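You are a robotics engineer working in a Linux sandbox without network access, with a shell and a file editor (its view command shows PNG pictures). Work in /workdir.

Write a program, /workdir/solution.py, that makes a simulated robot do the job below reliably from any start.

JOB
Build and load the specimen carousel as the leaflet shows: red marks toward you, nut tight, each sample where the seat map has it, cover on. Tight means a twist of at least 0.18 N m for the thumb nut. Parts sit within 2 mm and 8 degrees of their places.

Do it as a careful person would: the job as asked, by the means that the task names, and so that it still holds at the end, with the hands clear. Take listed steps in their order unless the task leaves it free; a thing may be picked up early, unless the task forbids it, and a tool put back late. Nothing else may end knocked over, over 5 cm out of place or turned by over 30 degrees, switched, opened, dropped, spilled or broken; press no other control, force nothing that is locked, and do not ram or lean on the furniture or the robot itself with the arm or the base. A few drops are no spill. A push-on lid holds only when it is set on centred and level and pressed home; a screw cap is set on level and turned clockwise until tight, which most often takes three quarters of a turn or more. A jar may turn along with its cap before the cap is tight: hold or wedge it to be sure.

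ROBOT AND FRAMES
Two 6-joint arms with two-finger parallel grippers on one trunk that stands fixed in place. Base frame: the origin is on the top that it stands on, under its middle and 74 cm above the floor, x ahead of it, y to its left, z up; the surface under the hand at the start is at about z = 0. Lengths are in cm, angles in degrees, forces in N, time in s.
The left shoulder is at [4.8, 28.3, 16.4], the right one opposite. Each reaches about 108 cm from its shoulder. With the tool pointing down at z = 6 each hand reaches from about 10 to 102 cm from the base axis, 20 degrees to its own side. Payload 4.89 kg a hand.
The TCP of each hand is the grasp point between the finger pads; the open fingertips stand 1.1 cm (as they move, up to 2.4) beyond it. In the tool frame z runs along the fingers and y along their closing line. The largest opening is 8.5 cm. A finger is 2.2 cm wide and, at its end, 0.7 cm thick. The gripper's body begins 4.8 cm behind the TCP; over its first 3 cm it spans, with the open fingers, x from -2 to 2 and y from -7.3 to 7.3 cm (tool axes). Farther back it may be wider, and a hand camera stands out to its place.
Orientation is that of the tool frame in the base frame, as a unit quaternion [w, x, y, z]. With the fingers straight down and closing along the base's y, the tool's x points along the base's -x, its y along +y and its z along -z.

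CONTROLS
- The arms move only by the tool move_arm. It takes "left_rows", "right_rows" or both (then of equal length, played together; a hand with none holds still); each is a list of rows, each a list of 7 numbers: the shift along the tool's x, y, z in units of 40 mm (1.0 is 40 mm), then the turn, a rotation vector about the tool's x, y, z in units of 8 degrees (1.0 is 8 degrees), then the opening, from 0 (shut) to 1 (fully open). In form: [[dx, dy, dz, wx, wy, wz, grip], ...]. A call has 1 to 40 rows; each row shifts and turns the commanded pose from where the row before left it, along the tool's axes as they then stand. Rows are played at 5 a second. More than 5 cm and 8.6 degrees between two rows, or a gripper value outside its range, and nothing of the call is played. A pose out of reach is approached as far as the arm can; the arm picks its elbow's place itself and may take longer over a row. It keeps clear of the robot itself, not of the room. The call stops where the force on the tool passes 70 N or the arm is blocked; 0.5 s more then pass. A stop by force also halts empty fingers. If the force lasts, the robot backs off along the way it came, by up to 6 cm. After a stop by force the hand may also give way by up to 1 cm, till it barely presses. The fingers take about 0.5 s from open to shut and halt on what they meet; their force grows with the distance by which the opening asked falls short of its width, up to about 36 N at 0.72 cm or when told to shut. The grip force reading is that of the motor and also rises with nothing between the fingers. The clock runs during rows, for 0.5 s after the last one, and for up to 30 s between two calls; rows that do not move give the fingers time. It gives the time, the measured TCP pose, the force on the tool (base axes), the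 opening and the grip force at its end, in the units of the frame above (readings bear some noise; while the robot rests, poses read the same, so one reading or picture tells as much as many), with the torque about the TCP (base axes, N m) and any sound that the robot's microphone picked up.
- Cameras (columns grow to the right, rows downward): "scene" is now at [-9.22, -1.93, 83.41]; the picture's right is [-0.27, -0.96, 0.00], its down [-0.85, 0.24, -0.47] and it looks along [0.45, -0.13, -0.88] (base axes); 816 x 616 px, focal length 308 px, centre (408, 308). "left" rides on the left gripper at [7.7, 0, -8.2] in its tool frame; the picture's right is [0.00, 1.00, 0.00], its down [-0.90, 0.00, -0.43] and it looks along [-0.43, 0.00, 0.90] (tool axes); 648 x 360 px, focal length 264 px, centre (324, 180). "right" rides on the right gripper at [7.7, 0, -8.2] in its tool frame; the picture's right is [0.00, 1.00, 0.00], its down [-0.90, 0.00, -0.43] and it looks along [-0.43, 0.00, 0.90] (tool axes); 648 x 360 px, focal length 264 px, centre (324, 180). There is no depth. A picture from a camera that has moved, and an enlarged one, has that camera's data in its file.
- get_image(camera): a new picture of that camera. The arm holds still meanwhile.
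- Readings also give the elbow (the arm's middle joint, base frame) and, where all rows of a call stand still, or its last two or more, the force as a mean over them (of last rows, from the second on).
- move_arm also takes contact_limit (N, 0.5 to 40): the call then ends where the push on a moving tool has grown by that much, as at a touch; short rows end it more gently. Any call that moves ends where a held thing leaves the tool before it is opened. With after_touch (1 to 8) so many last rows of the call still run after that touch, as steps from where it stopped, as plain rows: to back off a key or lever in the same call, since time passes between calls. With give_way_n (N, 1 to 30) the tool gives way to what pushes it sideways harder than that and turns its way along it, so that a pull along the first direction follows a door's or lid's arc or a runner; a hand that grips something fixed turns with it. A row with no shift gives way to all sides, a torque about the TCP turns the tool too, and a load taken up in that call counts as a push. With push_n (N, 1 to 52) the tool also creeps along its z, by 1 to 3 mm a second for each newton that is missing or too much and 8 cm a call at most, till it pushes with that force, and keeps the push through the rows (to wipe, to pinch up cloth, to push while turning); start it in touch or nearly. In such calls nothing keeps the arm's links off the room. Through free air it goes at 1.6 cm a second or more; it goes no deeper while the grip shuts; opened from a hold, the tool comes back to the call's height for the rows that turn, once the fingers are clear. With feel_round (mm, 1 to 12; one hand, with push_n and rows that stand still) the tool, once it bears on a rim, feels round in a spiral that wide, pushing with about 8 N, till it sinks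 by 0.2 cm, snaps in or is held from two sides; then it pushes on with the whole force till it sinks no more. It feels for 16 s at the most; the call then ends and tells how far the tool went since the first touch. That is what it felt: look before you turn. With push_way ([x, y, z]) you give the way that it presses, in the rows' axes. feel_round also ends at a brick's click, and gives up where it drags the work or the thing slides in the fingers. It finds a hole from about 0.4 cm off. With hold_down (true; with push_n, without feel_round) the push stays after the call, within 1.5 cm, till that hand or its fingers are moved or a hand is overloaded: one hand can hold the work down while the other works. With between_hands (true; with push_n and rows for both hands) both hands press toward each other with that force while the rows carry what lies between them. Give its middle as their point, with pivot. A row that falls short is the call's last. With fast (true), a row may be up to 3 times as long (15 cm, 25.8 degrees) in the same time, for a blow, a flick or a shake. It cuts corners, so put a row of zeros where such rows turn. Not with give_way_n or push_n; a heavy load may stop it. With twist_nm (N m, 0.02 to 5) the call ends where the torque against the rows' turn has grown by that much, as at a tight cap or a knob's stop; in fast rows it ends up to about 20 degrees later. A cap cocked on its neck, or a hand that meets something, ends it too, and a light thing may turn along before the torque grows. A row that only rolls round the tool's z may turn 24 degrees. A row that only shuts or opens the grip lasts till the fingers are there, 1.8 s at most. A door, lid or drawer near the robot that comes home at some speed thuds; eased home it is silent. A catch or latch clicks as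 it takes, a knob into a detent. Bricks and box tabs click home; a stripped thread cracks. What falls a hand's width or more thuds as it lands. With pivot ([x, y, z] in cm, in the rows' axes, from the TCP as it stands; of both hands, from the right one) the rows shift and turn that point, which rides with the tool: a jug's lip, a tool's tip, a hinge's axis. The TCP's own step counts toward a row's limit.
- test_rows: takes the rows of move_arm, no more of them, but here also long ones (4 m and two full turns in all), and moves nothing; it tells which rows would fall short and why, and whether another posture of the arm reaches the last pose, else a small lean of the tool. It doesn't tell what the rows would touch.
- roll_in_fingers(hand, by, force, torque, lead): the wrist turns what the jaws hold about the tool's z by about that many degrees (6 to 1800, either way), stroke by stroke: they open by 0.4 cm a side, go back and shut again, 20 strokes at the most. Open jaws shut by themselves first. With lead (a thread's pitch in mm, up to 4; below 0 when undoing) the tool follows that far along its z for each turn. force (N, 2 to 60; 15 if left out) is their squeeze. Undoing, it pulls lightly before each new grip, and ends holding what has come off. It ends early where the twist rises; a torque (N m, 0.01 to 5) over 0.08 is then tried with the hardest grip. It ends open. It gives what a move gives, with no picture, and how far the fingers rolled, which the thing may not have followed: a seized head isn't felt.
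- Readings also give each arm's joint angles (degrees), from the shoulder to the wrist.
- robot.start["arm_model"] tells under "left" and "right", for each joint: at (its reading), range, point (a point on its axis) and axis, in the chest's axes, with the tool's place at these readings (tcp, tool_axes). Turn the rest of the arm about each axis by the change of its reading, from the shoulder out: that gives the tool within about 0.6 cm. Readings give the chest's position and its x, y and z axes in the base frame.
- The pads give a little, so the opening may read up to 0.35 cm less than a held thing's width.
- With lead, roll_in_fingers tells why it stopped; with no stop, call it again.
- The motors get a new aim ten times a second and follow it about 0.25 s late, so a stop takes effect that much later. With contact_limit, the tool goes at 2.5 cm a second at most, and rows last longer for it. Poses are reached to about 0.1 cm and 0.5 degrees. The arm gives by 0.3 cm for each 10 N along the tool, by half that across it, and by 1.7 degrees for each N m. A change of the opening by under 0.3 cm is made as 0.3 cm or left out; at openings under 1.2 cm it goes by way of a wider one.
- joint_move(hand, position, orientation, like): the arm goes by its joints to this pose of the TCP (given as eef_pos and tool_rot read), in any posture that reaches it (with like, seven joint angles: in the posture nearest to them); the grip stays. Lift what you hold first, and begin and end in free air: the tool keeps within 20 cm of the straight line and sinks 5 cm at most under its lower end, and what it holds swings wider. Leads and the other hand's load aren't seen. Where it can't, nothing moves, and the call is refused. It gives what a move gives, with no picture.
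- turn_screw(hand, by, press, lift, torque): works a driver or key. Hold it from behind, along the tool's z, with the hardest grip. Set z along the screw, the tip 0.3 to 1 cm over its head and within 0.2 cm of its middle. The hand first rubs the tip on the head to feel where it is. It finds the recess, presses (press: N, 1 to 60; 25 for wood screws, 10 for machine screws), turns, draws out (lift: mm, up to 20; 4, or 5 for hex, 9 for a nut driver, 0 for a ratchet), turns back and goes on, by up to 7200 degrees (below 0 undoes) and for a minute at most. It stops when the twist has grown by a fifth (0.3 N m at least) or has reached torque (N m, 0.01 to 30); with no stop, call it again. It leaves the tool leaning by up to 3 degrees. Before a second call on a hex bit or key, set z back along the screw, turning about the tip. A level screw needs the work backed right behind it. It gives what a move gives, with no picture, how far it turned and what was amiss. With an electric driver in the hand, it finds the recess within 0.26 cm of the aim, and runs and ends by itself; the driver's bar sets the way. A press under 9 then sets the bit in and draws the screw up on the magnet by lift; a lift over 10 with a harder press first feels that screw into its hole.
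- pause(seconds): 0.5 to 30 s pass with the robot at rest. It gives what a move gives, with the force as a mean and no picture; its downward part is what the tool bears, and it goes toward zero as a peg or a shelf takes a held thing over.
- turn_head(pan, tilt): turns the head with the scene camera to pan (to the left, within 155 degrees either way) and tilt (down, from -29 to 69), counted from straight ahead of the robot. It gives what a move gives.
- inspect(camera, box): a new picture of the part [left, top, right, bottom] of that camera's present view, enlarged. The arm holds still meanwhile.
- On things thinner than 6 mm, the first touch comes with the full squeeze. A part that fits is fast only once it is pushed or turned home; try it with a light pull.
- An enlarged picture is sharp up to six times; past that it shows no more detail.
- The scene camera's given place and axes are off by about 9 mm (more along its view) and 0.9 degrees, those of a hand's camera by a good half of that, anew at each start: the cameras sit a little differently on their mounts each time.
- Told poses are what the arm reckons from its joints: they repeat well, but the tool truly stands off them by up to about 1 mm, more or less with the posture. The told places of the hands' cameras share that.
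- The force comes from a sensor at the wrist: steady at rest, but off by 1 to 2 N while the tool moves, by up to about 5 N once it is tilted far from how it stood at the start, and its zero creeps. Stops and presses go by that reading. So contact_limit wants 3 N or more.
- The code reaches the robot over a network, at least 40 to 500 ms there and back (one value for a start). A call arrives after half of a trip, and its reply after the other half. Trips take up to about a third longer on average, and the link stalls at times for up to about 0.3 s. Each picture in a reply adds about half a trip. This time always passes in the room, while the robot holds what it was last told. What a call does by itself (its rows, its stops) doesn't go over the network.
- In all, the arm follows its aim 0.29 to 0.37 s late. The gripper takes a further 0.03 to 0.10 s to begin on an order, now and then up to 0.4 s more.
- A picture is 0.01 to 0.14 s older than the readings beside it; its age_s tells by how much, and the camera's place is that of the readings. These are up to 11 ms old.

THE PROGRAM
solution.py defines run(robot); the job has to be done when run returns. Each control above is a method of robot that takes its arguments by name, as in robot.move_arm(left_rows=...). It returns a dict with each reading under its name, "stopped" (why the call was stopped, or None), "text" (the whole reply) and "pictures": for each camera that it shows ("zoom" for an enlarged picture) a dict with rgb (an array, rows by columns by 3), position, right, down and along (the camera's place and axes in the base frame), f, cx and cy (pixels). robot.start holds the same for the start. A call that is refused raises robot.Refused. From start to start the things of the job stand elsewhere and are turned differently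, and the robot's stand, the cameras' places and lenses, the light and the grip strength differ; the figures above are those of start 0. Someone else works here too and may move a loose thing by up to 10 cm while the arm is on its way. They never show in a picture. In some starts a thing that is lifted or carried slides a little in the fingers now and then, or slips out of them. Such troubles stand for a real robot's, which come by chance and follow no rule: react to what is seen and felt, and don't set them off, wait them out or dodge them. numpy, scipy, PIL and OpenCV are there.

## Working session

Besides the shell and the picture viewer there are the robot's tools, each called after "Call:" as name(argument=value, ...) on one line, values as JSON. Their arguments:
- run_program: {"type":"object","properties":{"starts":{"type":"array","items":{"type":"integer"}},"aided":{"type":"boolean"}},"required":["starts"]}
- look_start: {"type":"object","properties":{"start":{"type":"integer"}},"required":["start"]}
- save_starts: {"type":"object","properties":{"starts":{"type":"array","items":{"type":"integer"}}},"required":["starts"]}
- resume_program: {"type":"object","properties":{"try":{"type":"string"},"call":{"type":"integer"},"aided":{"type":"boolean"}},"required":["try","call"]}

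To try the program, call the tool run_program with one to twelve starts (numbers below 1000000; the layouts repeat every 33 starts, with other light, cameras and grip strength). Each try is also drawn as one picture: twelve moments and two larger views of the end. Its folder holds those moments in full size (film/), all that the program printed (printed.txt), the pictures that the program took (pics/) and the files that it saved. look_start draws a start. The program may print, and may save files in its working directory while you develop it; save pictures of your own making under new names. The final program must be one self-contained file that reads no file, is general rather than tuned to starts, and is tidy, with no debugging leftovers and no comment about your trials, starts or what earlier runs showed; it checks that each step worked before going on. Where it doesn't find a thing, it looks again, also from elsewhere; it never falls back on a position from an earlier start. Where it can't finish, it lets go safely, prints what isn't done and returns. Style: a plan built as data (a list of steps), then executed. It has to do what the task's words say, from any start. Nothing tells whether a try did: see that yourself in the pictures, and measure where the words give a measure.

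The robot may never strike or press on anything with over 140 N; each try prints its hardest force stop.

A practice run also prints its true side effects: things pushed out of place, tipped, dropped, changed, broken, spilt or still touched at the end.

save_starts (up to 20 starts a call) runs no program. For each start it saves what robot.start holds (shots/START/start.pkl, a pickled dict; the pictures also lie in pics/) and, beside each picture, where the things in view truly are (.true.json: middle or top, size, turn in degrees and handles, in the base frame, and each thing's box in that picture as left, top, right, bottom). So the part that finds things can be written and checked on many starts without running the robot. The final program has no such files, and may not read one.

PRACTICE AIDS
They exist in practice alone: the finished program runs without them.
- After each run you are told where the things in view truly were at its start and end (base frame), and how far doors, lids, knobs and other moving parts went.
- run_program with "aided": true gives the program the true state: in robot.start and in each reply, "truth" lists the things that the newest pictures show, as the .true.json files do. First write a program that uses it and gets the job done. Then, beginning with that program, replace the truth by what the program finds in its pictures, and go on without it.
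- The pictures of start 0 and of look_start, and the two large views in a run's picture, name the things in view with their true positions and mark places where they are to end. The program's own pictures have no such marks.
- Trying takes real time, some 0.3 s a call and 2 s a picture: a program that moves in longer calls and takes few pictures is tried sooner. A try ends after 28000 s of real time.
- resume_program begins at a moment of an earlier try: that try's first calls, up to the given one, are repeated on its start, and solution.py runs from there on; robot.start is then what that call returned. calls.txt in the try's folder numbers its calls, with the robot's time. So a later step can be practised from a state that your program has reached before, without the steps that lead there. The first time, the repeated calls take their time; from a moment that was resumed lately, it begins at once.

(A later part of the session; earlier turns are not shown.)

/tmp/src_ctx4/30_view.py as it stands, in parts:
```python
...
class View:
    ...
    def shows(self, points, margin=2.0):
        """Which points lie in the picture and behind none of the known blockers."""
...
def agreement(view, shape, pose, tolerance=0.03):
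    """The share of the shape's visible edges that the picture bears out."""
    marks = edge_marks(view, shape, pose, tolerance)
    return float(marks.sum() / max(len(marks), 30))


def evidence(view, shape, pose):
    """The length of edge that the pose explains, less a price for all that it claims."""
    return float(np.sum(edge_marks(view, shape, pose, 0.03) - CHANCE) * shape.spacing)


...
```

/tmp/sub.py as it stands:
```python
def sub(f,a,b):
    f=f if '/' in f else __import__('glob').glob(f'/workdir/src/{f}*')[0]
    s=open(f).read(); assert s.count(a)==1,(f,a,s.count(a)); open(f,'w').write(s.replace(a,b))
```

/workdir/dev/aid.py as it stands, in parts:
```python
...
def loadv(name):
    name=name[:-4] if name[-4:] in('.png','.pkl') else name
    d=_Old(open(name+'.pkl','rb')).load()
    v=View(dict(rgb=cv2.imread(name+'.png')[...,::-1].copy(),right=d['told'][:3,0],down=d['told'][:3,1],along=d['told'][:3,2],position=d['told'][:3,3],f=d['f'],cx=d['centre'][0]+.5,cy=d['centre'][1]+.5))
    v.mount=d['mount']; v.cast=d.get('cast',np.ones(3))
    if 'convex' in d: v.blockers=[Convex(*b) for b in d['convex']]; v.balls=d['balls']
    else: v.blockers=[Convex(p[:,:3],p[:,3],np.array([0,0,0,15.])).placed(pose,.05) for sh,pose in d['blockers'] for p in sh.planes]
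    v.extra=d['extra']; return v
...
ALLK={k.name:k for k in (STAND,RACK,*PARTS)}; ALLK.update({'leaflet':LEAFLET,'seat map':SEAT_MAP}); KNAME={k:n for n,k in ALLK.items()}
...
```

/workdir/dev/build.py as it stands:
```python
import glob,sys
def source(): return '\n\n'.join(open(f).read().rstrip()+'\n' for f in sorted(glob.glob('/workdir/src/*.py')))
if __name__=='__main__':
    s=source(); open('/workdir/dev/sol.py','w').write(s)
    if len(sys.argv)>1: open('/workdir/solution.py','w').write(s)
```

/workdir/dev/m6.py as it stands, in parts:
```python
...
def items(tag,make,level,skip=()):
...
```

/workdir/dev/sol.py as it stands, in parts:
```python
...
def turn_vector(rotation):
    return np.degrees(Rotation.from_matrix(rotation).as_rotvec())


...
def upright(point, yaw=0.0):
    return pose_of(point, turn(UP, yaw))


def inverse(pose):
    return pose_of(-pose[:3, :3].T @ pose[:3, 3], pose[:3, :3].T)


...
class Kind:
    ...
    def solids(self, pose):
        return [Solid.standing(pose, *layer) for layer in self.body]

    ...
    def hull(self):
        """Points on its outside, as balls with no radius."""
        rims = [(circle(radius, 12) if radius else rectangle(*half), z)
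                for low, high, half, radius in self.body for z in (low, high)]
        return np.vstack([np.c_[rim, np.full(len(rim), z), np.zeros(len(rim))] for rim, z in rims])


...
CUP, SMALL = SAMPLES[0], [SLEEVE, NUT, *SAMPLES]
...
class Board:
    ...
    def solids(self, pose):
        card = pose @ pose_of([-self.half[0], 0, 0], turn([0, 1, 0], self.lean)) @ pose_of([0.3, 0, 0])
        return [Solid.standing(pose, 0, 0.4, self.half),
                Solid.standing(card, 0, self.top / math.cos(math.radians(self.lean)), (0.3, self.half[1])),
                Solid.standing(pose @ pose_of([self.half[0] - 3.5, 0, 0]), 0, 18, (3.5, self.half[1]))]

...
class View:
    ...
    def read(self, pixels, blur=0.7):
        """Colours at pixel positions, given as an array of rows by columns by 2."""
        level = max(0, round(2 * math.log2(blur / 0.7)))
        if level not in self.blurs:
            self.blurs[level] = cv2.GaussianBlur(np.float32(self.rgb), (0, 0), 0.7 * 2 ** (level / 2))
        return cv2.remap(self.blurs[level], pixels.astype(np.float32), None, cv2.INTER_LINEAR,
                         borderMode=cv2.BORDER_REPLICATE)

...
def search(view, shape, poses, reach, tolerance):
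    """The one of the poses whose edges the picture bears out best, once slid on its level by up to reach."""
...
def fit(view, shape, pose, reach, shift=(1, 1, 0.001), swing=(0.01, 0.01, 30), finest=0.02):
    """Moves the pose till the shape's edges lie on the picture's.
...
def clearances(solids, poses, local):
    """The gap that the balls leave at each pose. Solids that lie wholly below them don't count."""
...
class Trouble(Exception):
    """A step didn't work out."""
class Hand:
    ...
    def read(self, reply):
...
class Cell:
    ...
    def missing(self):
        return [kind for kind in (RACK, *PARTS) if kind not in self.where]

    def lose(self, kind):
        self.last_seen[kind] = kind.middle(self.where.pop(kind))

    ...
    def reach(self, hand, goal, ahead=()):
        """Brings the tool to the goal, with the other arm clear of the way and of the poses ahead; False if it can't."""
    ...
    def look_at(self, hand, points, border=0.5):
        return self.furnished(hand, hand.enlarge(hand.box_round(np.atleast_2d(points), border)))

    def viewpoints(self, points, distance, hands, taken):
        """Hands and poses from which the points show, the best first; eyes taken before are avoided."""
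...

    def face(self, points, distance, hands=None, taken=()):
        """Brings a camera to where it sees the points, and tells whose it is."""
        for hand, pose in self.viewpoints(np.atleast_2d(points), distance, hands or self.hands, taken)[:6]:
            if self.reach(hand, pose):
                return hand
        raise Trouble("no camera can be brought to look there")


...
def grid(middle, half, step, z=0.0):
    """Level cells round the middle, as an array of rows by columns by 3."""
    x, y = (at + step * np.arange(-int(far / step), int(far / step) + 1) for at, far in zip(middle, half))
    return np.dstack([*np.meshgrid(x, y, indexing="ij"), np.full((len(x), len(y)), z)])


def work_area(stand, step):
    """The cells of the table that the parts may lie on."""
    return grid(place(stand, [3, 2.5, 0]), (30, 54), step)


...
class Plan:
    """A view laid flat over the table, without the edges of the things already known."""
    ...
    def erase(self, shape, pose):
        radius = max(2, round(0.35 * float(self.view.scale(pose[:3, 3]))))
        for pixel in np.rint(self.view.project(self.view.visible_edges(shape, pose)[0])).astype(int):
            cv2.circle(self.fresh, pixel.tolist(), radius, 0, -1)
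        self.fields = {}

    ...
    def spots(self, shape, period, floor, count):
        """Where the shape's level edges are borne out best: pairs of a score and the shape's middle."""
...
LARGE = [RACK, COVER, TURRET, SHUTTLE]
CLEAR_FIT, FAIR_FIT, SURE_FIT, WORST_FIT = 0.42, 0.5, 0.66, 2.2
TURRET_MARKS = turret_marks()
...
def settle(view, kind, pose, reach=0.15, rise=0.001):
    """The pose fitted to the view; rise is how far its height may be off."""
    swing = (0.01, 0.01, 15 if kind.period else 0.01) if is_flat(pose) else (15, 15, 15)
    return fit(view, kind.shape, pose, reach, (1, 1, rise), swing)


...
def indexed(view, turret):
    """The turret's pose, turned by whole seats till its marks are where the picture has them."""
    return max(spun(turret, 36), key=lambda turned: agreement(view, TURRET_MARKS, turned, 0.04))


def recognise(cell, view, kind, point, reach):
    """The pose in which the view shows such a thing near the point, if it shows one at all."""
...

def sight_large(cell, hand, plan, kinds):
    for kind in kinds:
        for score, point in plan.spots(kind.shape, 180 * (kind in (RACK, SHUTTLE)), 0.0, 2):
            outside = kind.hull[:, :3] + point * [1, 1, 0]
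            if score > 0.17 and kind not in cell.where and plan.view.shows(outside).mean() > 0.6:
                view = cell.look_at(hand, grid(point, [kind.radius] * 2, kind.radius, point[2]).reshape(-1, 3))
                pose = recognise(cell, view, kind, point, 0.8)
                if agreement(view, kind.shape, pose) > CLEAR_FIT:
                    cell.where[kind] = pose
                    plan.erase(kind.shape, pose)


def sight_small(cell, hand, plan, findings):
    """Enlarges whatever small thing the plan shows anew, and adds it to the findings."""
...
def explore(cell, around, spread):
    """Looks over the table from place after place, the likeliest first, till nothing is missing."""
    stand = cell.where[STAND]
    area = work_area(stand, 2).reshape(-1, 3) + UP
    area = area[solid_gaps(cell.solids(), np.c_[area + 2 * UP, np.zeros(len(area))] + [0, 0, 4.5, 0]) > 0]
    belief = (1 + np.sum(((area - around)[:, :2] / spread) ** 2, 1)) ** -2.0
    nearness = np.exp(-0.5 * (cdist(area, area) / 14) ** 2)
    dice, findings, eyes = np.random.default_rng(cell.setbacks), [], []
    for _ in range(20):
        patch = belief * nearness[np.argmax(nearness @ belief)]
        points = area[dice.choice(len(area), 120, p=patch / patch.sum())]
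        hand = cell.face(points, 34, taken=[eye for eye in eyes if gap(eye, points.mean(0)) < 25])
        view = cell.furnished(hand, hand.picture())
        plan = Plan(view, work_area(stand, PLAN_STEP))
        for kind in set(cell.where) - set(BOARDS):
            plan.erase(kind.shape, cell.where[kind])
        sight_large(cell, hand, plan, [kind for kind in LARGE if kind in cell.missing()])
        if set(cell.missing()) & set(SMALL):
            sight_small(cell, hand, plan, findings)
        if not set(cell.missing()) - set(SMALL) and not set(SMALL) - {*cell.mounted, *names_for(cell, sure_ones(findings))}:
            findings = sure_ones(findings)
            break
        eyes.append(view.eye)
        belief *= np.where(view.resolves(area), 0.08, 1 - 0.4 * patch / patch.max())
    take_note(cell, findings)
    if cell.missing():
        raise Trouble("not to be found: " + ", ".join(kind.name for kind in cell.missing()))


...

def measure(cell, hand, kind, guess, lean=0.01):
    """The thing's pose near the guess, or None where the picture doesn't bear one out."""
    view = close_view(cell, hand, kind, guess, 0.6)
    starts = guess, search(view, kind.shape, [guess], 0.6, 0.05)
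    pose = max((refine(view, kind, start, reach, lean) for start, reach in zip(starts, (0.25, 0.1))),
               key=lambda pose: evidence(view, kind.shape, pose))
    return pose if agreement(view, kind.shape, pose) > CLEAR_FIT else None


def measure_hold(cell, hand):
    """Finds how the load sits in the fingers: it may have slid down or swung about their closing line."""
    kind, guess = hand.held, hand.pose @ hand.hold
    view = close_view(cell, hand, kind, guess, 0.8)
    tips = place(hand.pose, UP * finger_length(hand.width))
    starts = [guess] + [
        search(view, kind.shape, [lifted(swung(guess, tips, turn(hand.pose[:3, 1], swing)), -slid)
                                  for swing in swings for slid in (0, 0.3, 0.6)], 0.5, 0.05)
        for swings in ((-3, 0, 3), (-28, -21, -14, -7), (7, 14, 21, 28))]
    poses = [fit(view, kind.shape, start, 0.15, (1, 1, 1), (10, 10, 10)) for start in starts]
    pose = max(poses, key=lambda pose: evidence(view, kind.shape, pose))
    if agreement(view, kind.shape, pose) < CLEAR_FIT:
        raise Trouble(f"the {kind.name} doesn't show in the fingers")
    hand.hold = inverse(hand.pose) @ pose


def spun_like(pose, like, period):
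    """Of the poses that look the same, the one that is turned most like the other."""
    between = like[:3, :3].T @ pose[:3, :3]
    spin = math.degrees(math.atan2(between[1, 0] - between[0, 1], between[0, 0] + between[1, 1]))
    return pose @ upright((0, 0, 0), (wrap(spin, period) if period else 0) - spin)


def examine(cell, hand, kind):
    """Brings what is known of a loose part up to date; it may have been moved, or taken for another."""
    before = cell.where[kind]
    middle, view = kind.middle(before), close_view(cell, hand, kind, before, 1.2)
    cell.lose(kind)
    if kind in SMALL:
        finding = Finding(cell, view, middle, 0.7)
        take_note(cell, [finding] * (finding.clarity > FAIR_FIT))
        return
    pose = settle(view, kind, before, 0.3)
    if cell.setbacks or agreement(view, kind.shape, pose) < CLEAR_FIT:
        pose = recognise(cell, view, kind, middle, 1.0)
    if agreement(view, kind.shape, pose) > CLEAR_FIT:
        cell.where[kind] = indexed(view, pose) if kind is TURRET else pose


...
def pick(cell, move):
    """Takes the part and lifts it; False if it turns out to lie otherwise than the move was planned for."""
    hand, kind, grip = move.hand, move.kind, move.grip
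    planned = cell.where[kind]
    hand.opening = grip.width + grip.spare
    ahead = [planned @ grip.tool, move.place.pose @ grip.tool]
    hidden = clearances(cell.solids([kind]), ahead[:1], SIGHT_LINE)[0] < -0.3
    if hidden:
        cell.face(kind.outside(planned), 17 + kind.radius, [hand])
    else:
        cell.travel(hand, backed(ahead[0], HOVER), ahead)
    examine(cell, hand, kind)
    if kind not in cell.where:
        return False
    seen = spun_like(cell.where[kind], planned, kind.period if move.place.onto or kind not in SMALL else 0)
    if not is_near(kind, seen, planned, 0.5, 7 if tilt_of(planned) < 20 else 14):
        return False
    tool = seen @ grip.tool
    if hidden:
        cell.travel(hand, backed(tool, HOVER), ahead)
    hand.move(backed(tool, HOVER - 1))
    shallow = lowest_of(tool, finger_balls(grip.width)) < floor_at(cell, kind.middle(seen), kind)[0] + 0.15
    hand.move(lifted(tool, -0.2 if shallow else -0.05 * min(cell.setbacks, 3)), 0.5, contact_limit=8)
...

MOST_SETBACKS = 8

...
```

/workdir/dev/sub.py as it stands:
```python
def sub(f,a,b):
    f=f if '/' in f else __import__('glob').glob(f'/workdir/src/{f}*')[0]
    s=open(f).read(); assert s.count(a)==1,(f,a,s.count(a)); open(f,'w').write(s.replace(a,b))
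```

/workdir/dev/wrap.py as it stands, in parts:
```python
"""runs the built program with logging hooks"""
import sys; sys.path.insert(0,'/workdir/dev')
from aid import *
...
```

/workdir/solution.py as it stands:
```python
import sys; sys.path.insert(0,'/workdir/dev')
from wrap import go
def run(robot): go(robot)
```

```bash
cd /workdir/dev; cat > /tmp/e1.py <<'E'
import sys; sys.path.insert(0,'/workdir/dev')
from sub import sub
sub('70','= 0.42, 0.5, 0.66, 2.2','= 0.38, 0.5, 0.66, 2.2')
sub('70','''def sight_large(cell, hand, plan, kinds):
''','''def note_large(cell, view, kind, point, reach):
    """Notes the thing if the view shows it there. The cover and the turret look alike from afar: the better fit stands."""
    alike = [other for other in (COVER, TURRET) if other not in cell.mounted] if kind in (COVER, TURRET) else [kind]
    sight = point - view.eye
    poses = {other: recognise(cell, view, other, point + sight * (other.height - kind.height) / 2 / sight[2], reach)
             for other in alike}
    best = max(alike, key=lambda other: evidence(view, other.shape, poses[other]))
    if agreement(view, best.shape, poses[best]) > CLEAR_FIT:
        for other in alike:
            if other in cell.where and gap(cell.where[other][:3, 3], poses[best][:3, 3]) < 4:
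                cell.lose(other)
        cell.where[best] = poses[best]


def sight_large(cell, hand, plan, kinds):
''')
sub('70','''                pose = recognise(cell, view, kind, point, 0.8)
                if agreement(view, kind.shape, pose) > CLEAR_FIT:
                    cell.where[kind] = pose
                    plan.erase(kind.shape, pose)
''','''                note_large(cell, view, kind, point, 1.2)
''')
sub('70','''        plan = Plan(view, work_area(stand, PLAN_STEP))
        for kind in set(cell.where) - set(BOARDS):
            plan.erase(kind.shape, cell.where[kind])
        sight_large(cell, hand, plan, [kind for kind in LARGE if kind in cell.missing()])
        if set(cell.missing()) & set(SMALL):
            sight_small(cell, hand, plan, findings)
''','''        for kind in LARGE:
            if kind in cell.missing():
                sight_large(cell, hand, plan_of(cell, view), kind)
        if set(cell.missing()) & set(SMALL):
            sight_small(cell, hand, plan_of(cell, view), findings)
''')
sub('70','''def sight_large(cell, hand, plan, kinds):
    for kind in kinds:
        for score, point in plan.spots(kind.shape, 180 * (kind in (RACK, SHUTTLE)), 0.0, 2):
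            outside = kind.hull[:, :3] + point * [1, 1, 0]
            if score > 0.17 and kind not in cell.where and plan.view.shows(outside).mean() > 0.6:
                view = cell.look_at(hand, grid(point, [kind.radius] * 2, kind.radius, point[2]).reshape(-1, 3))
                note_large(cell, view, kind, point, 1.2)
''','''def plan_of(cell, view):
    plan = Plan(view, work_area(cell.where[STAND], PLAN_STEP))
    for kind in set(cell.where) - set(BOARDS):
        plan.erase(kind.shape, cell.where[kind])
    return plan


def sight_large(cell, hand, plan, kind):
    for score, point in plan.spots(kind.shape, 180 * (kind in (RACK, SHUTTLE)), 0.0, 2):
        outside = kind.hull[:, :3] + point * [1, 1, 0]
        if score > 0.17 and kind not in cell.where and plan.view.shows(outside).mean() > 0.6:
            view = cell.look_at(hand, grid(point, [kind.radius] * 2, kind.radius, point[2]).reshape(-1, 3))
            note_large(cell, view, kind, point, 1.2)
''')
sub('70','''    stand = cell.where[STAND]
    area = work_area(stand, 2)''','''    area = work_area(cell.where[STAND], 2)''')
sub('70','** 2, 1)) ** -2.0','** 2, 1)) ** -1.5')
sub('70','''        hand = cell.face(points, 34, taken=[eye for eye in eyes if gap(eye, points.mean(0)) < 25])
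        view =''','''        hand = cell.bring_camera(points, 34, cell.hands, [eye for eye in eyes if gap(eye, points.mean(0)) < 25])
        if hand is None:
            belief *= 1 - 0.9 * patch / patch.max()
            continue
        view =''')
sub('70','1 - 0.4 * patch / patch.max()','1 - 0.6 * patch / patch.max()')
sub('55','''    def face(self, points, distance, hands=None, taken=()):
        """Brings a camera to where it sees the points, and tells whose it is."""
        for hand, pose in self.viewpoints(np.atleast_2d(points), distance, hands or self.hands, taken)[:6]:
            if self.reach(hand, pose):
                return hand
        raise Trouble("no camera can be brought to look there")
''','''    def bring_camera(self, points, distance, hands, taken):
        """Brings a camera to where it sees the points, and tells whose it is; None if none can get there."""
        return next((hand for hand, pose in self.viewpoints(points, distance, hands, taken)[:6] if self.reach(hand, pose)), None)

    def face(self, points, distance, hands=None, taken=()):
        hand = self.bring_camera(points, distance, hands or self.hands, taken)
        if hand is None:
            raise Trouble("no camera can be brought to look there")
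        return hand
''')
sub('85','''    pose = settle(view, kind, before, 0.3)
    if cell.setbacks or agreement(view, kind.shape, pose) < CLEAR_FIT:
        pose = recognise(cell, view, kind, middle, 1.0)
    if agreement(view, kind.shape, pose) > CLEAR_FIT:
        cell.where[kind] = indexed(view, pose) if kind is TURRET else pose
''','''    pose = settle(view, kind, before, 0.3)
    if cell.setbacks or agreement(view, kind.shape, pose) < CLEAR_FIT + 0.05:
        note_large(cell, view, kind, middle, 1.2)
    else:
        cell.where[kind] = indexed(view, pose) if kind is TURRET else pose
''')
sub('85','''    hidden = clearances(cell.solids([kind]), ahead[:1], SIGHT_LINE)[0] < -0.3
''','''    hidden = clearances(cell.solids([kind]), ahead[:1], SIGHT_LINE)[0] < -0.3 or cell.setbacks % 3 == 2
''')
sub('85','''    if kind not in cell.where:
        return False
    seen =''','''    if kind not in cell.where:
        raise Trouble(f"the {kind.name} isn't where it was")
    seen =''')
sub('90','MOST_SETBACKS = 8','MOST_SETBACKS = 12')
E
python3 /tmp/e1.py; grep -n "cell.face(" ../src/*.py | cut -c1-170; sed -n 196,215p ../src/30_view.py; d=$(ls -d ../runs/03[23]*); grep -h "w 1\.[0-3]" ../runs/03[23]*/log.txt | cut -c1-150; grep -l "w 1\.[0-3]" ../runs/03[23]*/log.txt
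```

```text
../src/75_survey.py:33:            cell.face(marks, 21, [hand], eyes[-3:])
../src/85_skills.py:84:        cell.face(kind.outside(planned), 17 + kind.radius, [hand])
../src/85_skills.py:196:    hand = cell.face(kind.outside(spot.pose), 16 + kind.radius, taken=[hand.view_from(hand.pose).eye])
../src/85_skills.py:253:            examine(cell, cell.face(kind.outside(cell.where[kind]), 20 + kind.radius), kind)
../src/90_plan.py:20:    hand = cell.face(TURRET.outside(cell.where[TURRET]), 19)
def fit(view, shape, pose, reach, shift=(1, 1, 0.001), swing=(0.01, 0.01, 30), finest=0.02):
    """Moves the pose till the shape's edges lie on the picture's.

    shift and swing say how far the first pose may be off, along and about the base's axes."""
    stiffness = 1 / np.r_[shift, np.radians(swing)] ** 2
    moved = np.zeros(6)
    rounds = int(2.5 * math.log2(max(reach / finest, 1.0))) + 3
    for span in np.maximum(reach * 0.5 ** (np.arange(rounds) / 2.5), finest):
        middle = place(pose, shape.middle)
        points, slopes, offsets = edge_terms(view, shape, pose, span)
        rows = np.c_[slopes, np.cross(points - middle, slopes)]
        step = np.linalg.solve(np.diag(stiffness) + rows.T @ rows, rows.T @ offsets - stiffness * moved)
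        moved += step
        pose = shifted(swung(pose, middle, turn(np.degrees(step[3:]))), step[:3])
    return pose


def spot_stand(view, guess):
    """The stand's pose as this one view shows it, whatever the camera's error."""
    along = unit(guess[:3, 3] - view.eye)
[1151] hold v105_hcarnelian tool-frame d [0.28 0.03 0.43] r [-0.6  2.5 -1.9] ag 0.54 w 1.17
[1168] STOP right stopped in row 2 (right hand): it sank and bears again, or is held from two sides; the commanded pose is now the measured one w 1.17
../runs/033_start55/log.txt
```

```bash
cd /workdir/dev; export OMP_NUM_THREADS=1 OPENBLAS_NUM_THREADS=1; cat > /tmp/e1.py <<'E'
import sys; sys.path.insert(0,'/workdir/dev')
from sub import sub
sub('85','''def measure(cell, hand, kind, guess, lean=0.01):''','''def any_spin(kind, pose):
    """A sample may have turned about its axis: its pose at the turns that look different."""
    spins = np.linspace(-0.4, 0.5, 10) * kind.period if kind.is_sample and kind.period else [0]
    return [pose @ upright((0, 0, 0), spin) for spin in spins]


def measure(cell, hand, kind, guess, lean=0.01):''')
sub('85','search(view, kind.shape, [guess], 0.6, 0.05)','search(view, kind.shape, any_spin(kind, guess), 0.6, 0.05)')
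sub('85','''    poses = [fit(view, kind.shape, start, 0.15, (1, 1, 1), (10, 10, 10)) for start in starts]
    pose = max(poses, key=lambda pose: evidence(view, kind.shape, pose))
    if agreement''','''    pose = best_fit(view, kind, starts)
    pose = best_fit(view, kind, any_spin(kind, pose))
    if agreement''')
sub('85','''def measure_hold(cell, hand):''','''def best_fit(view, kind, starts):
    return max((fit(view, kind.shape, start, 0.15, (1, 1, 1), (10, 10, 10)) for start in starts),
               key=lambda pose: evidence(view, kind.shape, pose))


def measure_hold(cell, hand):''')
E
python3 /tmp/e1.py; python3 build.py; cat > /tmp/t2.py <<'E'
import sys; sys.path.insert(0,'/workdir/dev')
from aid import *
import glob,sol
class H: pass
for f in sorted(glob.glob('/workdir/runs/033_start5[35]/v*_[hm]*.pkl')+glob.glob('/workdir/runs/032_start3[56]/v*_[hm]*.pkl')):
    v=loadv(f); e=v.extra; k=ALLK[e['kind']]
    if not k.is_sample: continue
    sol.close_view=lambda *a:v
    t=time.time()
    if '_h' in f[-20:]:
        h=H(); h.held=k; h.pose=e['tool']; h.hold=inverse(h.pose)@e['guess']; h.width=1.9
        try: measure_hold(None,h)
        except Trouble: print('trouble',f)
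        p=h.pose@h.hold
    else: p=measure(None,None,k,e['guess'],3)
    o=e['pose']
    if o is None or p is None: print(f[-32:],o is None,p is None); continue
    d=inverse(o)@spun_like(p,o,k.period); r=turn_vector(d[:3,:3])
    if np.abs(d[:3,3]).max()>.04 or np.abs(r).max()>2: print(f[-38:],d[:3,3].round(2),r.round(1),f'{agreement(v,k.shape,o):.2f} -> {agreement(v,k.shape,p):.2f}',f'{time.time()-t:.2f}s')
E
python3 /tmp/t2.py
```

```text
dir/runs/032_start36/v084_hazurite.pkl [ 0.03 -0.02  0.05] [ 0.3 -1.3  4.3] 0.77 -> 0.90 0.49s
r/runs/033_start55/v105_hcarnelian.pkl [-0.03  0.16 -0.33] [ -2.   -0.7 -28. ] 0.54 -> 0.91 0.36s
r/runs/033_start55/v107_mcarnelian.pkl [ 0.03 -0.07  0.07] [ -1.1  -1.2 -20.2] 0.46 -> 0.80 0.15s
r/runs/033_start55/v109_mcarnelian.pkl [0.01 0.01 0.02] [  0.4  -0.3 -29.2] 0.49 -> 0.85 0.12s
/033_start55/v123_mcarnelian.pkl True False
r/runs/033_start55/v126_mcarnelian.pkl [-0.03 -0.03 -0.01] [ -1.8   0.9 -21.9] 0.45 -> 0.77 0.13s
```

```bash
cd /workdir/runs; cat 03[023]*/log.txt | python3 -c "
import sys,re,collections
D=collections.defaultdict(list)
for l in sys.stdin.read().replace('\n  ',' ').splitlines():
    m=re.search(r'v\d+_([mh])(\w+).* ag (\S+)',l)
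    if m: D[m[1],m[2]].append(float(m[3]))
for k,v in sorted(D.items()): print(k,len(v),sorted(v)[:5])
"
```

```text
('h', 'alumina') 12 [0.83, 0.84, 0.85, 0.85, 0.85]
('h', 'azurite') 13 [0.77, 0.82, 0.83, 0.86, 0.87]
('h', 'beamcurrent') 13 [0.83, 0.85, 0.86, 0.88, 0.89]
('h', 'carnelian') 17 [0.54, 0.86, 0.87, 0.88, 0.89]
('h', 'cover') 11 [0.57, 0.62, 0.62, 0.65, 0.66]
('h', 'fluorite') 15 [0.83, 0.83, 0.84, 0.85, 0.85]
('h', 'garnet') 15 [0.83, 0.84, 0.84, 0.85, 0.85]
('h', 'graphite') 14 [0.84, 0.87, 0.87, 0.88, 0.89]
('h', 'malachite') 11 [0.85, 0.86, 0.87, 0.88, 0.88]
('h', 'rhodonite') 13 [0.81, 0.82, 0.84, 0.85, 0.85]
('h', 'shuttle') 13 [0.78, 0.81, 0.82, 0.83, 0.84]
('h', 'sleeve') 13 [0.89, 0.89, 0.9, 0.91, 0.91]
('h', 'sulphur') 12 [0.86, 0.86, 0.88, 0.88, 0.9]
('h', 'thumbnut') 12 [0.75, 0.79, 0.79, 0.8, 0.82]
('h', 'turret') 13 [0.5, 0.51, 0.51, 0.64, 0.69]
('m', 'alumina') 24 [0.6, 0.64, 0.64, 0.68, 0.69]
('m', 'azurite') 25 [0.77, 0.77, 0.77, 0.78, 0.78]
('m', 'beamcurrent') 25 [0.68, 0.71, 0.72, 0.73, 0.74]
('m', 'carnelian') 29 [0.45, 0.46, 0.49, 0.75, 0.76]
('m', 'cover') 11 [0.66, 0.67, 0.69, 0.69, 0.7]
('m', 'fluorite') 25 [0.75, 0.75, 0.77, 0.77, 0.77]
('m', 'garnet') 25 [0.73, 0.74, 0.74, 0.74, 0.76]
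('m', 'graphite') 27 [0.75, 0.76, 0.76, 0.77, 0.77]
('m', 'malachite') 23 [0.73, 0.74, 0.75, 0.75, 0.75]
('m', 'rack') 23 [0.67, 0.67, 0.7, 0.72, 0.72]
('m', 'rhodonite') 25 [0.54, 0.66, 0.7, 0.74, 0.74]
('m', 'shuttle') 39 [0.78, 0.78, 0.8, 0.8, 0.81]
('m', 'sleeve') 13 [0.84, 0.87, 0.87, 0.88, 0.88]
('m', 'stand') 13 [0.76, 0.79, 0.79, 0.79, 0.79]
('m', 'sulphur') 24 [0.72, 0.73, 0.75, 0.76, 0.77]
('m', 'thumbnut') 12 [0.74, 0.74, 0.76, 0.77, 0.77]
('m', 'turret') 162 [0.48, 0.57, 0.58, 0.58, 0.59]
```

```bash
cd /workdir/dev; cat > /tmp/e1.py <<'E'
import sys; sys.path.insert(0,'/workdir/dev')
from sub import sub
sub('85','''def any_spin(kind, pose):''','''def borne_out(view, kind, pose):
    return agreement(view, kind.shape, pose) > (FAIR_FIT if kind in SMALL else CLEAR_FIT)


def any_spin(kind, pose):''')
sub('85','return pose if agreement(view, kind.shape, pose) > CLEAR_FIT else None','return pose if borne_out(view, kind, pose) else None')
sub('85','''    if agreement(view, kind.shape, pose) < CLEAR_FIT:
        raise Trouble(f"the {kind.name} doesn't show in''','''    if not borne_out(view, kind, pose):
        raise Trouble(f"the {kind.name} doesn't show in''')
E
python3 /tmp/e1.py; python3 build.py; python3 -m pyflakes sol.py 2>/dev/null | head; cat ../solution.py
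```

```text
import sys; sys.path.insert(0,'/workdir/dev')
from wrap import go
def run(robot): go(robot)
```

Call:
run_program(starts=[86,33,67,38,41,42,45,46])

```text
start 86: the program ran to its end; ended at 1029 s after 497 calls; force stops 0; side effects: none; picture: runs/034_start86/film.png
truly, at the start (base frame, cm): stage shuttle middle [17.4, -23.6, 2.8], turned -116.0 degrees; height sleeve middle [6.5, 8.3, 0.6], turned -135.0 degrees; stub turret middle [24.5, -36.9, 1.0], turned 179.0 degrees; beam current cup middle [10.9, -0.8, 1.0], turned -149.0 degrees; garnet sample middle [4.6, 8.2, 0.8], turned 94.0 degrees; alumina sample middle [32.3, -19.5, 0.8], turned -60.0 degrees; malachite sample middle [26.5, 33.6, 1.0], turned -87.0 degrees; sulphur sample middle [31.7, -2.1, 1.0], turned -158.0 degrees; graphite sample middle [8.5, 14.4, 1.0], turned 101.0 degrees; rhodonite sample middle [30.9, -10.5, 1.0], turned -42.0 degrees; azurite sample middle [37.0, -8.4, 1.0], turned -178.0 degrees; carnelian sample middle [13.9, 4.6, 1.0], turned 1.0 degrees; fluorite sample middle [29.7, 24.5, 1.0], turned -30.0 degrees; dust cover middle [35.7, 14.0, 2.7], turned -89.0 degrees; thumb nut middle [36.9, -16.1, 0.6], turned -89.0 degrees; leaflet middle [51.8, -18.5, 13.3], turned -88.0 degrees
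truly, at the end (base frame, cm): stage shuttle middle [20.5, -4.5, 6.3], turned -90.0 degrees; height sleeve middle [20.5, -4.5, 5.5], turned -149.0 degrees; stub turret middle [20.5, -4.5, 7.1], turned -91.0 degrees; beam current cup middle [16.3, -4.4, 7.2], turned -161.0 degrees; garnet sample middle [17.1, -7.0, 7.2], turned -91.0 degrees; alumina sample middle [19.2, -8.5, 7.2], turned 5.0 degrees; malachite sample middle [21.8, -8.6, 7.2], turned 176.0 degrees; sulphur sample middle [24.0, -7.0, 7.2], turned -162.0 degrees; graphite sample middle [24.8, -4.5, 7.2], turned 129.0 degrees; rhodonite sample middle [24.0, -2.0, 7.2], turned -89.0 degrees; azurite sample middle [21.9, -0.4, 7.2], turned -89.0 degrees; carnelian sample middle [19.2, -0.4, 7.2], turned -2.0 degrees; fluorite sample middle [17.1, -1.9, 7.2], turned -91.0 degrees; dust cover middle [20.5, -4.4, 9.0], turned -90.0 degrees; thumb nut middle [20.5, -4.5, 8.7], turned -103.0 degrees; stub storage block middle [21.5, 17.1, 0.8], turned -90.0 degrees
[687] the garnet doesn't go in
[708] the fingers shut to 1.4 cm on the garnet
END cpu 203 t 1028

start 33: the program ran to its end; ended at 1067 s after 445 calls; force stops 0; side effects: none; picture: runs/034_start33/film.png
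truly, at the start (base frame, cm): stage shuttle middle [30.9, -24.0, 2.8], turned 84.0 degrees; height sleeve middle [23.5, -14.8, 0.6], turned -154.0 degrees; beam current cup middle [18.6, 30.8, 1.0], turned 172.0 degrees; garnet sample middle [9.1, 8.6, 1.0], turned 59.0 degrees; alumina sample middle [16.6, -4.1, 1.0], turned 29.0 degrees; malachite sample middle [9.1, 24.8, 1.0], turned 47.0 degrees; sulphur sample middle [15.6, 18.6, 1.0], turned 151.0 degrees; graphite sample middle [44.1, -13.4, 1.0], turned -17.0 degrees; rhodonite sample middle [42.5, -8.8, 1.0], turned -91.0 degrees; azurite sample middle [33.9, -5.8, 1.0], turned -110.0 degrees; carnelian sample middle [37.0, 29.2, 1.0], turned -49.0 degrees; fluorite sample middle [40.9, 0.0, 1.0], turned 97.0 degrees; dust cover middle [39.6, 15.2, 2.7], turned -87.0 degrees; thumb nut middle [41.1, -18.0, 0.6], turned 47.0 degrees; seat map middle [57.4, 24.4, 12.8], turned -93.0 degrees; leaflet middle [57.4, -14.5, 13.3], turned -90.0 degrees
truly, at the end (base frame, cm): stage shuttle middle [25.5, -4.5, 6.3], turned -89.0 degrees; stub turret middle [25.5, -4.4, 7.1], turned -89.0 degrees; beam current cup middle [30.5, -22.6, 1.0], turned 154.0 degrees; garnet sample middle [9.1, 8.6, 1.0], turned 59.0 degrees; alumina sample middle [24.2, 7.9, 1.9], turned 59.0 degrees; malachite sample middle [9.1, 24.8, 1.0], turned 47.0 degrees; sulphur sample middle [15.6, 18.6, 1.0], turned 151.0 degrees; graphite sample middle [44.1, -13.4, 1.0], turned -17.0 degrees; rhodonite sample middle [42.5, -8.8, 1.0], turned -91.0 degrees; azurite sample middle [28.9, 8.0, 1.9], turned -102.0 degrees; carnelian sample middle [37.0, 29.2, 1.0], turned -49.0 degrees; fluorite sample middle [40.9, 0.0, 1.0], turned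 97.0 degrees; dust cover middle [39.6, 15.2, 2.7], turned -87.0 degrees; thumb nut middle [25.5, -4.5, 8.7], turned 55.0 degrees; leaflet middle [57.4, -14.5, 13.3], turned -90.0 degrees
[39] no camera can be brought to look there
[774] the beam current cup isn't where it was
[796] the beam current cup isn't where it was
[818] the beam current cup isn't where it was
[838] the beam current cup isn't where it was
[855] the beam current cup isn't where it was
[877] the beam current cup isn't where it was
[897] the beam current cup isn't where it was
[918] the beam current cup isn't where it was
[961] the beam current cup doesn't show in the fingers
[978] the beam current cup isn't where it was
[1008] the beam current cup isn't where it was
[1053] the turret doesn't show where it should
[1067] Not done: put the beam current cup in seat 1; put the garnet in seat 2; put the alumina in
END cpu 303 t 1067

start 67: the program ran to its end; ended at 2313 s after 1060 calls; force stops 0; side effects: none; picture: runs/034_start67/film.png
truly, at the start (base frame, cm): stage shuttle middle [41.7, -10.7, 2.8], turned 6.0 degrees; height sleeve middle [29.0, -27.3, 0.6], turned -5.0 degrees; stub turret middle [25.5, -38.7, 1.0], turned 14.0 degrees; beam current cup middle [36.2, 19.5, 1.0], turned -102.0 degrees; garnet sample middle [25.5, -22.4, 1.0], turned -138.0 degrees; alumina sample middle [40.9, 20.8, 1.0], turned 106.0 degrees; malachite sample middle [35.6, 28.8, 1.0], turned -59.0 degrees; sulphur sample middle [26.5, 9.5, 1.9], turned 177.0 degrees; graphite sample middle [38.3, -2.2, 1.0], turned 163.0 degrees; carnelian sample middle [43.6, -2.3, 1.0], turned 43.0 degrees; fluorite sample middle [27.2, -0.4, 1.0], turned -109.0 degrees; dust cover middle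 [40.0, 7.5, 2.7], turned -90.0 degrees; thumb nut middle [34.8, -21.5, 0.6], turned 72.0 degrees; leaflet middle [57.4, -19.5, 13.3], turned -90.0 degrees; seat map middle [57.5, 17.8, 12.8], turned -90.0 degrees; leaflet middle [78.6, -9.5, 13.3], turned 90.0 degrees
truly, at the end (base frame, cm): stage shuttle middle [25.5, -9.5, 6.3], turned -90.0 degrees; stub turret middle [25.5, -9.5, 7.1], turned -91.0 degrees; beam current cup middle [21.2, -9.4, 7.2], turned -159.0 degrees; garnet sample middle [21.9, -11.9, 7.2], turned -150.0 degrees; alumina sample middle [24.0, -13.6, 7.2], turned 90.0 degrees; malachite sample middle [26.7, -13.6, 7.2], turned -93.0 degrees; sulphur sample middle [29.1, 3.1, 3.1], turned 65.0 degrees; rhodonite sample middle [18.8, -7.1, 0.9], turned 138.0 degrees; azurite sample middle [13.4, -12.9, 1.0], turned 82.0 degrees; carnelian sample middle [43.6, -2.3, 1.0], turned 43.0 degrees; fluorite sample middle [30.5, -2.4, 0.9], turned -42.0 degrees; dust cover middle [40.8, 9.7, 2.7], turned -90.0 degrees; thumb nut middle [25.5, -9.5, 8.7], turned 64.0 degrees; stub storage block middle [31.4, 2.2, 1.7], turned 159.0 degrees; seat map middle [57.5, 17.8, 12.8], turned -90.0 degrees; leaflet middle [57.4, -19.5, 13.3], turned -90.0 degrees
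truly, parts that move: stubs top drawer slides from 0 (shut) to 400 (open) mm: 0 at the start, 0 to 0 on the way, 0 at the end
[632] the sulphur slipped out of the fingers
[668] the sulphur slipped out of the fingers
[700] the sulphur slipped out of the fingers
[904] no way to grip the sulphur
[1134] the sulphur isn't where it was
[1413] the fingers met something on their way to the sulphur
[1418] the sulphur isn't where it was
[1737] the fingers met something on their way to the sulphur
[1751] the fingers met something on their way to the sulphur
[1775] the sulphur isn't where it was
[2036] the sulphur isn't where it was
[2309] the fingers met something on their way to the sulphur
[2313] Not done: put the sulphur in seat 5; put the graphite in seat 6; put the rhodonite in seat
END cpu 1035 t 2313

start 38: the program ran to its end; ended at 827 s after 375 calls; force stops 0; side effects: none; picture: runs/034_start38/film.png
truly, at the start (base frame, cm): stage shuttle middle [17.5, -18.5, 2.8], turned -95.0 degrees; height sleeve middle [15.6, -8.2, 0.6], turned 101.0 degrees; stub turret middle [23.6, -34.9, 1.0], turned -113.0 degrees; beam current cup middle [40.5, 29.8, 1.0], turned 67.0 degrees; garnet sample middle [14.8, 21.6, 1.0], turned -28.0 degrees; alumina sample middle [8.3, 12.6, 1.0], turned -20.0 degrees; malachite sample middle [35.2, 17.8, 1.0], turned 31.0 degrees; sulphur sample middle [13.0, -2.1, 1.0], turned 163.0 degrees; graphite sample middle [39.1, -23.3, 1.0], turned 145.0 degrees; rhodonite sample middle [40.4, 24.3, 1.0], turned 50.0 degrees; azurite sample middle [32.0, -18.3, 1.0], turned 150.0 degrees; carnelian sample middle [43.3, 19.1, 1.0], turned -15.0 degrees; fluorite sample middle [38.9, -4.1, 1.0], turned 138.0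 degrees; dust cover middle [39.5, 7.9, 2.7], turned -88.0 degrees; thumb nut middle [37.6, -18.2, 0.6], turned -23.0 degrees; leaflet middle [57.4, -19.5, 13.3], turned -90.0 degrees
truly, at the end (base frame, cm): stub turret middle [25.5, -9.4, 7.1], turned -91.0 degrees; beam current cup middle [21.2, -9.4, 7.2], turned 6.0 degrees; garnet sample middle [22.0, -11.9, 7.2], turned -34.0 degrees; alumina sample middle [24.2, -13.5, 7.2], turned -21.0 degrees; malachite sample middle [26.8, -13.6, 7.2], turned 88.0 degrees; sulphur sample middle [29.0, -12.0, 7.2], turned 51.0 degrees; graphite sample middle [29.8, -9.5, 7.2], turned 173.0 degrees; rhodonite sample middle [29.0, -7.0, 7.2], turned -1.0 degrees; azurite sample middle [26.9, -5.4, 7.2], turned -18.0 degrees; carnelian sample middle [24.2, -5.3, 7.2], turned -2.0 degrees; fluorite sample middle [22.1, -6.9, 7.2], turned -150.0 degrees; dust cover middle [25.6, -9.5, 9.0], turned -89.0 degrees; thumb nut middle [25.5, -9.5, 8.7], turned -18.0 degrees; stub storage block middle [26.5, 12.0, 0.8], turned -90.0 degrees; leaflet middle [57.4, -19.5, 13.3], turned -90.0 degrees
END cpu 186 t 827

start 41: the program ran to its end; ended at 1138 s after 546 calls; force stops 0; side effects: none; picture: runs/034_start41/film.png
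truly, at the start (base frame, cm): stage shuttle middle [9.5, -9.1, 2.8], turned -54.0 degrees; height sleeve middle [38.5, -19.9, 0.6], turned 12.0 degrees; beam current cup middle [38.8, 16.3, 1.0], turned -156.0 degrees; garnet sample middle [9.8, 12.2, 1.0], turned 119.0 degrees; alumina sample middle [22.9, -9.2, 2.0], turned 148.0 degrees; malachite sample middle [32.0, 30.9, 1.0], turned 176.0 degrees; sulphur sample middle [43.4, 18.1, 1.0], turned -26.0 degrees; rhodonite sample middle [16.7, 22.5, 1.0], turned 115.0 degrees; azurite sample middle [34.3, 24.6, 1.0], turned -6.0 degrees; fluorite sample middle [38.8, -8.8, 1.0], turned -144.0 degrees; dust cover middle [39.8, 6.1, 2.7], turned 0.0 degrees; thumb nut middle [27.6, -17.2, 0.6], turned 79.0 degrees; leaflet middle [57.7, -13.8, 13.3], turned -90.0 degrees; leaflet middle [78.6, -4.5, 13.3], turned 90.0 degrees; seat map middle [57.0, 27.8, 12.8], turned -98.0 degrees
truly, at the end (base frame, cm): stage shuttle middle [25.5, -4.5, 6.3], turned -90.0 degrees; height sleeve middle [25.5, -4.5, 5.5], turned 122.0 degrees; stub turret middle [25.5, -4.5, 7.1], turned -90.0 degrees; beam current cup middle [21.2, -4.5, 7.2], turned 159.0 degrees; garnet sample middle [22.0, -7.0, 7.2], turned 30.0 degrees; alumina sample middle [24.2, -8.6, 7.2], turned 178.0 degrees; malachite sample middle [26.8, -8.6, 7.2], turned 88.0 degrees; sulphur sample middle [29.0, -7.0, 7.2], turned -18.0 degrees; graphite sample middle [29.8, -4.5, 7.2], turned 153.0 degrees; rhodonite sample middle [29.0, -1.9, 7.2], turned -2.0 degrees; azurite sample middle [26.8, -0.4, 7.2], turned -19.0 degrees; carnelian sample middle [24.2, -0.4, 7.2], turned -91.0 degrees; fluorite sample middle [22.1, -1.9, 7.2], turned -30.0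 degrees; dust cover middle [25.6, -4.4, 9.0], turned 0.0 degrees; thumb nut middle [25.5, -4.5, 8.7], turned 74.0 degrees; stub storage block middle [26.6, 17.1, 0.8], turned -90.0 degrees
[330] not to be found: malachite
[394] the shuttle slipped out of the fingers
[442] the sleeve slipped out of the fingers
[992] the carnelian sits badly in the fingers
[1007] the carnelian isn't where it was
END cpu 271 t 1138

start 42: the program ran to its end; ended at 912 s after 453 calls; force stops 0; side effects: none; picture: runs/034_start42/film.png
truly, at the start (base frame, cm): stage shuttle middle [29.3, -17.8, 2.8], turned 43.0 degrees; height sleeve middle [41.5, -23.8, 0.6], turned 162.0 degrees; stub turret middle [27.3, -37.8, 1.0], turned 98.0 degrees; beam current cup middle [23.0, 4.7, 1.0], turned -78.0 degrees; garnet sample middle [27.6, 40.0, 1.0], turned -110.0 degrees; alumina sample middle [38.8, -9.4, 1.0], turned 45.0 degrees; malachite sample middle [6.9, 3.4, 1.0], turned 149.0 degrees; sulphur sample middle [35.2, 31.3, 1.0], turned -121.0 degrees; graphite sample middle [12.3, -3.9, 1.0], turned -89.0 degrees; rhodonite sample middle [31.4, -10.5, 1.0], turned -56.0 degrees; azurite sample middle [34.7, -3.7, 1.0], turned 45.0 degrees; carnelian sample middle [11.7, 21.6, 1.0], turned 165.0 degrees; fluorite sample middle [33.4, 23.3, 1.0], turned 129.0 degrees; dust cover middle [39.5, 12.3, 2.7], turned -85.0 degrees; thumb nut middle [24.7, -27.7, 0.6], turned -95.0 degrees; leaflet middle [57.4, -14.5, 13.3], turned -90.0 degrees
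truly, at the end (base frame, cm): stage shuttle middle [25.5, -4.5, 6.3], turned -90.0 degrees; stub turret middle [25.6, -4.4, 7.1], turned -92.0 degrees; beam current cup middle [21.3, -4.3, 7.2], turned -62.0 degrees; garnet sample middle [22.0, -6.8, 7.2], turned -152.0 degrees; alumina sample middle [24.1, -8.5, 7.2], turned 72.0 degrees; malachite sample middle [26.7, -8.6, 7.2], turned 177.0 degrees; sulphur sample middle [28.9, -7.1, 7.2], turned -91.0 degrees; graphite sample middle [29.8, -4.6, 7.2], turned -121.0 degrees; rhodonite sample middle [29.2, -2.1, 7.2], turned -2.0 degrees; azurite sample middle [27.1, -0.4, 7.2], turned -91.0 degrees; carnelian sample middle [24.4, -0.3, 7.2], turned 177.0 degrees; fluorite sample middle [22.2, -1.8, 7.2], turned -152.0 degrees; dust cover middle [25.6, -4.4, 9.0], turned -87.0 degrees; thumb nut middle [25.5, -4.5, 8.7], turned -87.0 degrees; stub storage block middle [26.6, 17.1, 0.8], turned -89.0 degrees; leaflet middle [57.4, -14.5, 13.3], turned -90.0 degrees
END cpu 189 t 912

start 45: the program ran to its end; ended at 878 s after 406 calls; force stops 0; side effects: none; picture: runs/034_start45/film.png
truly, at the start (base frame, cm): stage shuttle middle [23.3, -26.0, 2.8], turned 22.0 degrees; height sleeve middle [17.5, -15.8, 0.6], turned -61.0 degrees; stub turret middle [32.8, -44.6, 1.0], turned -30.0 degrees; beam current cup middle [39.4, -3.4, 1.0], turned -172.0 degrees; garnet sample middle [25.2, -4.6, 2.0], turned 15.0 degrees; alumina sample middle [39.9, -19.3, 1.0], turned -96.0 degrees; malachite sample middle [16.4, -8.3, 1.0], turned -108.0 degrees; sulphur sample middle [41.1, 18.8, 1.0], turned 19.0 degrees; graphite sample middle [17.0, 1.4, 1.0], turned -18.0 degrees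; rhodonite sample middle [32.5, -19.1, 1.0], turned 15.0 degrees; azurite sample middle [44.4, -22.3, 1.0], turned 112.0 degrees; carnelian sample middle [32.4, 31.6, 1.0], turned 47.0 degrees; fluorite sample middle [36.1, 22.5, 1.0], turned 142.0 degrees; dust cover middle [40.0, 7.5, 2.7], turned -90.0 degrees; thumb nut middle [36.2, -9.3, 0.6], turned 19.0 degrees; seat map middle [55.9, 21.0, 12.8], turned -90.0 degrees
truly, at the end (base frame, cm): stage shuttle middle [25.5, -9.5, 6.3], turned -90.0 degrees; height sleeve middle [25.5, -9.5, 5.5], turned -46.0 degrees; stub turret middle [25.5, -9.5, 7.1], turned -90.0 degrees; beam current cup middle [21.2, -9.5, 7.2], turned 172.0 degrees; garnet sample middle [22.0, -12.0, 7.2], turned -30.0 degrees; alumina sample middle [24.2, -13.6, 7.2], turned -81.0 degrees; malachite sample middle [26.8, -13.6, 7.2], turned 180.0 degrees; sulphur sample middle [28.9, -12.0, 7.2], turned -18.0 degrees; graphite sample middle [29.8, -9.5, 7.2], turned 73.0 degrees; rhodonite sample middle [29.0, -7.0, 7.2], turned -3.0 degrees; azurite sample middle [26.8, -5.4, 7.2], turned 54.0 degrees; carnelian sample middle [24.2, -5.4, 7.2], turned 89.0 degrees; fluorite sample middle [22.0, -7.0, 7.2], turned 151.0 degrees; dust cover middle [25.4, -9.5, 9.0], turned -91.0 degrees; thumb nut middle [25.5, -9.5, 8.7], turned -25.0 degrees; stub storage block middle [26.6, 12.1, 0.8], turned -90.0 degrees
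END cpu 167 t 878

start 46: the program ran to its end; ended at 1108 s after 541 calls; force stops 0; side effects: none; picture: runs/034_start46/film.png
truly, at the start (base frame, cm): stage shuttle middle [59.6, 23.5, 2.8], turned -4.0 degrees; height sleeve middle [57.4, -7.9, 0.6], turned 160.0 degrees; stub turret middle [78.8, 37.6, 1.0], turned -171.0 degrees; beam current cup middle [83.2, 4.6, 1.0], turned 17.0 degrees; garnet sample middle [58.6, 8.5, 1.0], turned 94.0 degrees; alumina sample middle [58.7, 2.0, 1.0], turned -23.0 degrees; malachite sample middle [83.4, -28.2, 1.0], turned 52.0 degrees; sulphur sample middle [93.0, -13.4, 1.0], turned -34.0 degrees; graphite sample middle [72.3, 20.1, 1.0], turned -150.0 degrees; rhodonite sample middle [89.2, -30.0, 1.0], turned -66.0 degrees; azurite sample middle [84.6, 11.4, 1.0], turned -74.0 degrees; carnelian sample middle [93.9, -4.2, 1.0], turned 147.0 degrees; fluorite sample middle [66.9, 8.2, 1.0], turned -121.0 degrees; dust cover middle [59.8, -30.4, 2.7], turned -87.0 degrees; thumb nut middle [87.9, -1.3, 0.6], turned -23.0 degrees; leaflet middle [43.5, 14.6, 13.3], turned 88.0 degrees
truly, at the end (base frame, cm): stage shuttle middle [74.5, 4.5, 6.3], turned 90.0 degrees; stub turret middle [74.5, 4.5, 7.1], turned 89.0 degrees; beam current cup middle [78.8, 4.4, 7.2], turned 33.0 degrees; garnet sample middle [78.0, 7.0, 7.2], turned 149.0 degrees; alumina sample middle [75.9, 8.6, 7.2], turned 22.0 degrees; malachite sample middle [73.2, 8.6, 7.2], turned -91.0 degrees; sulphur sample middle [71.1, 7.1, 7.2], turned -54.0 degrees; graphite sample middle [70.2, 4.6, 7.2], turned 178.0 degrees; rhodonite sample middle [71.0, 2.0, 7.2], turned -1.0 degrees; azurite sample middle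 [73.1, 0.4, 7.2], turned -127.0 degrees; carnelian sample middle [75.8, 0.4, 7.2], turned 88.0 degrees; fluorite sample middle [78.0, 1.9, 7.2], turned -30.0 degrees; dust cover middle [74.5, 4.5, 9.0], turned -27.0 degrees; thumb nut middle [74.5, 4.5, 8.7], turned -15.0 degrees; stub storage block middle [73.5, -16.9, 0.8], turned 90.0 degrees; leaflet middle [43.5, 14.6, 13.3], turned 88.0 degrees
[622] the malachite isn't where it was
END cpu 203 t 1108
```

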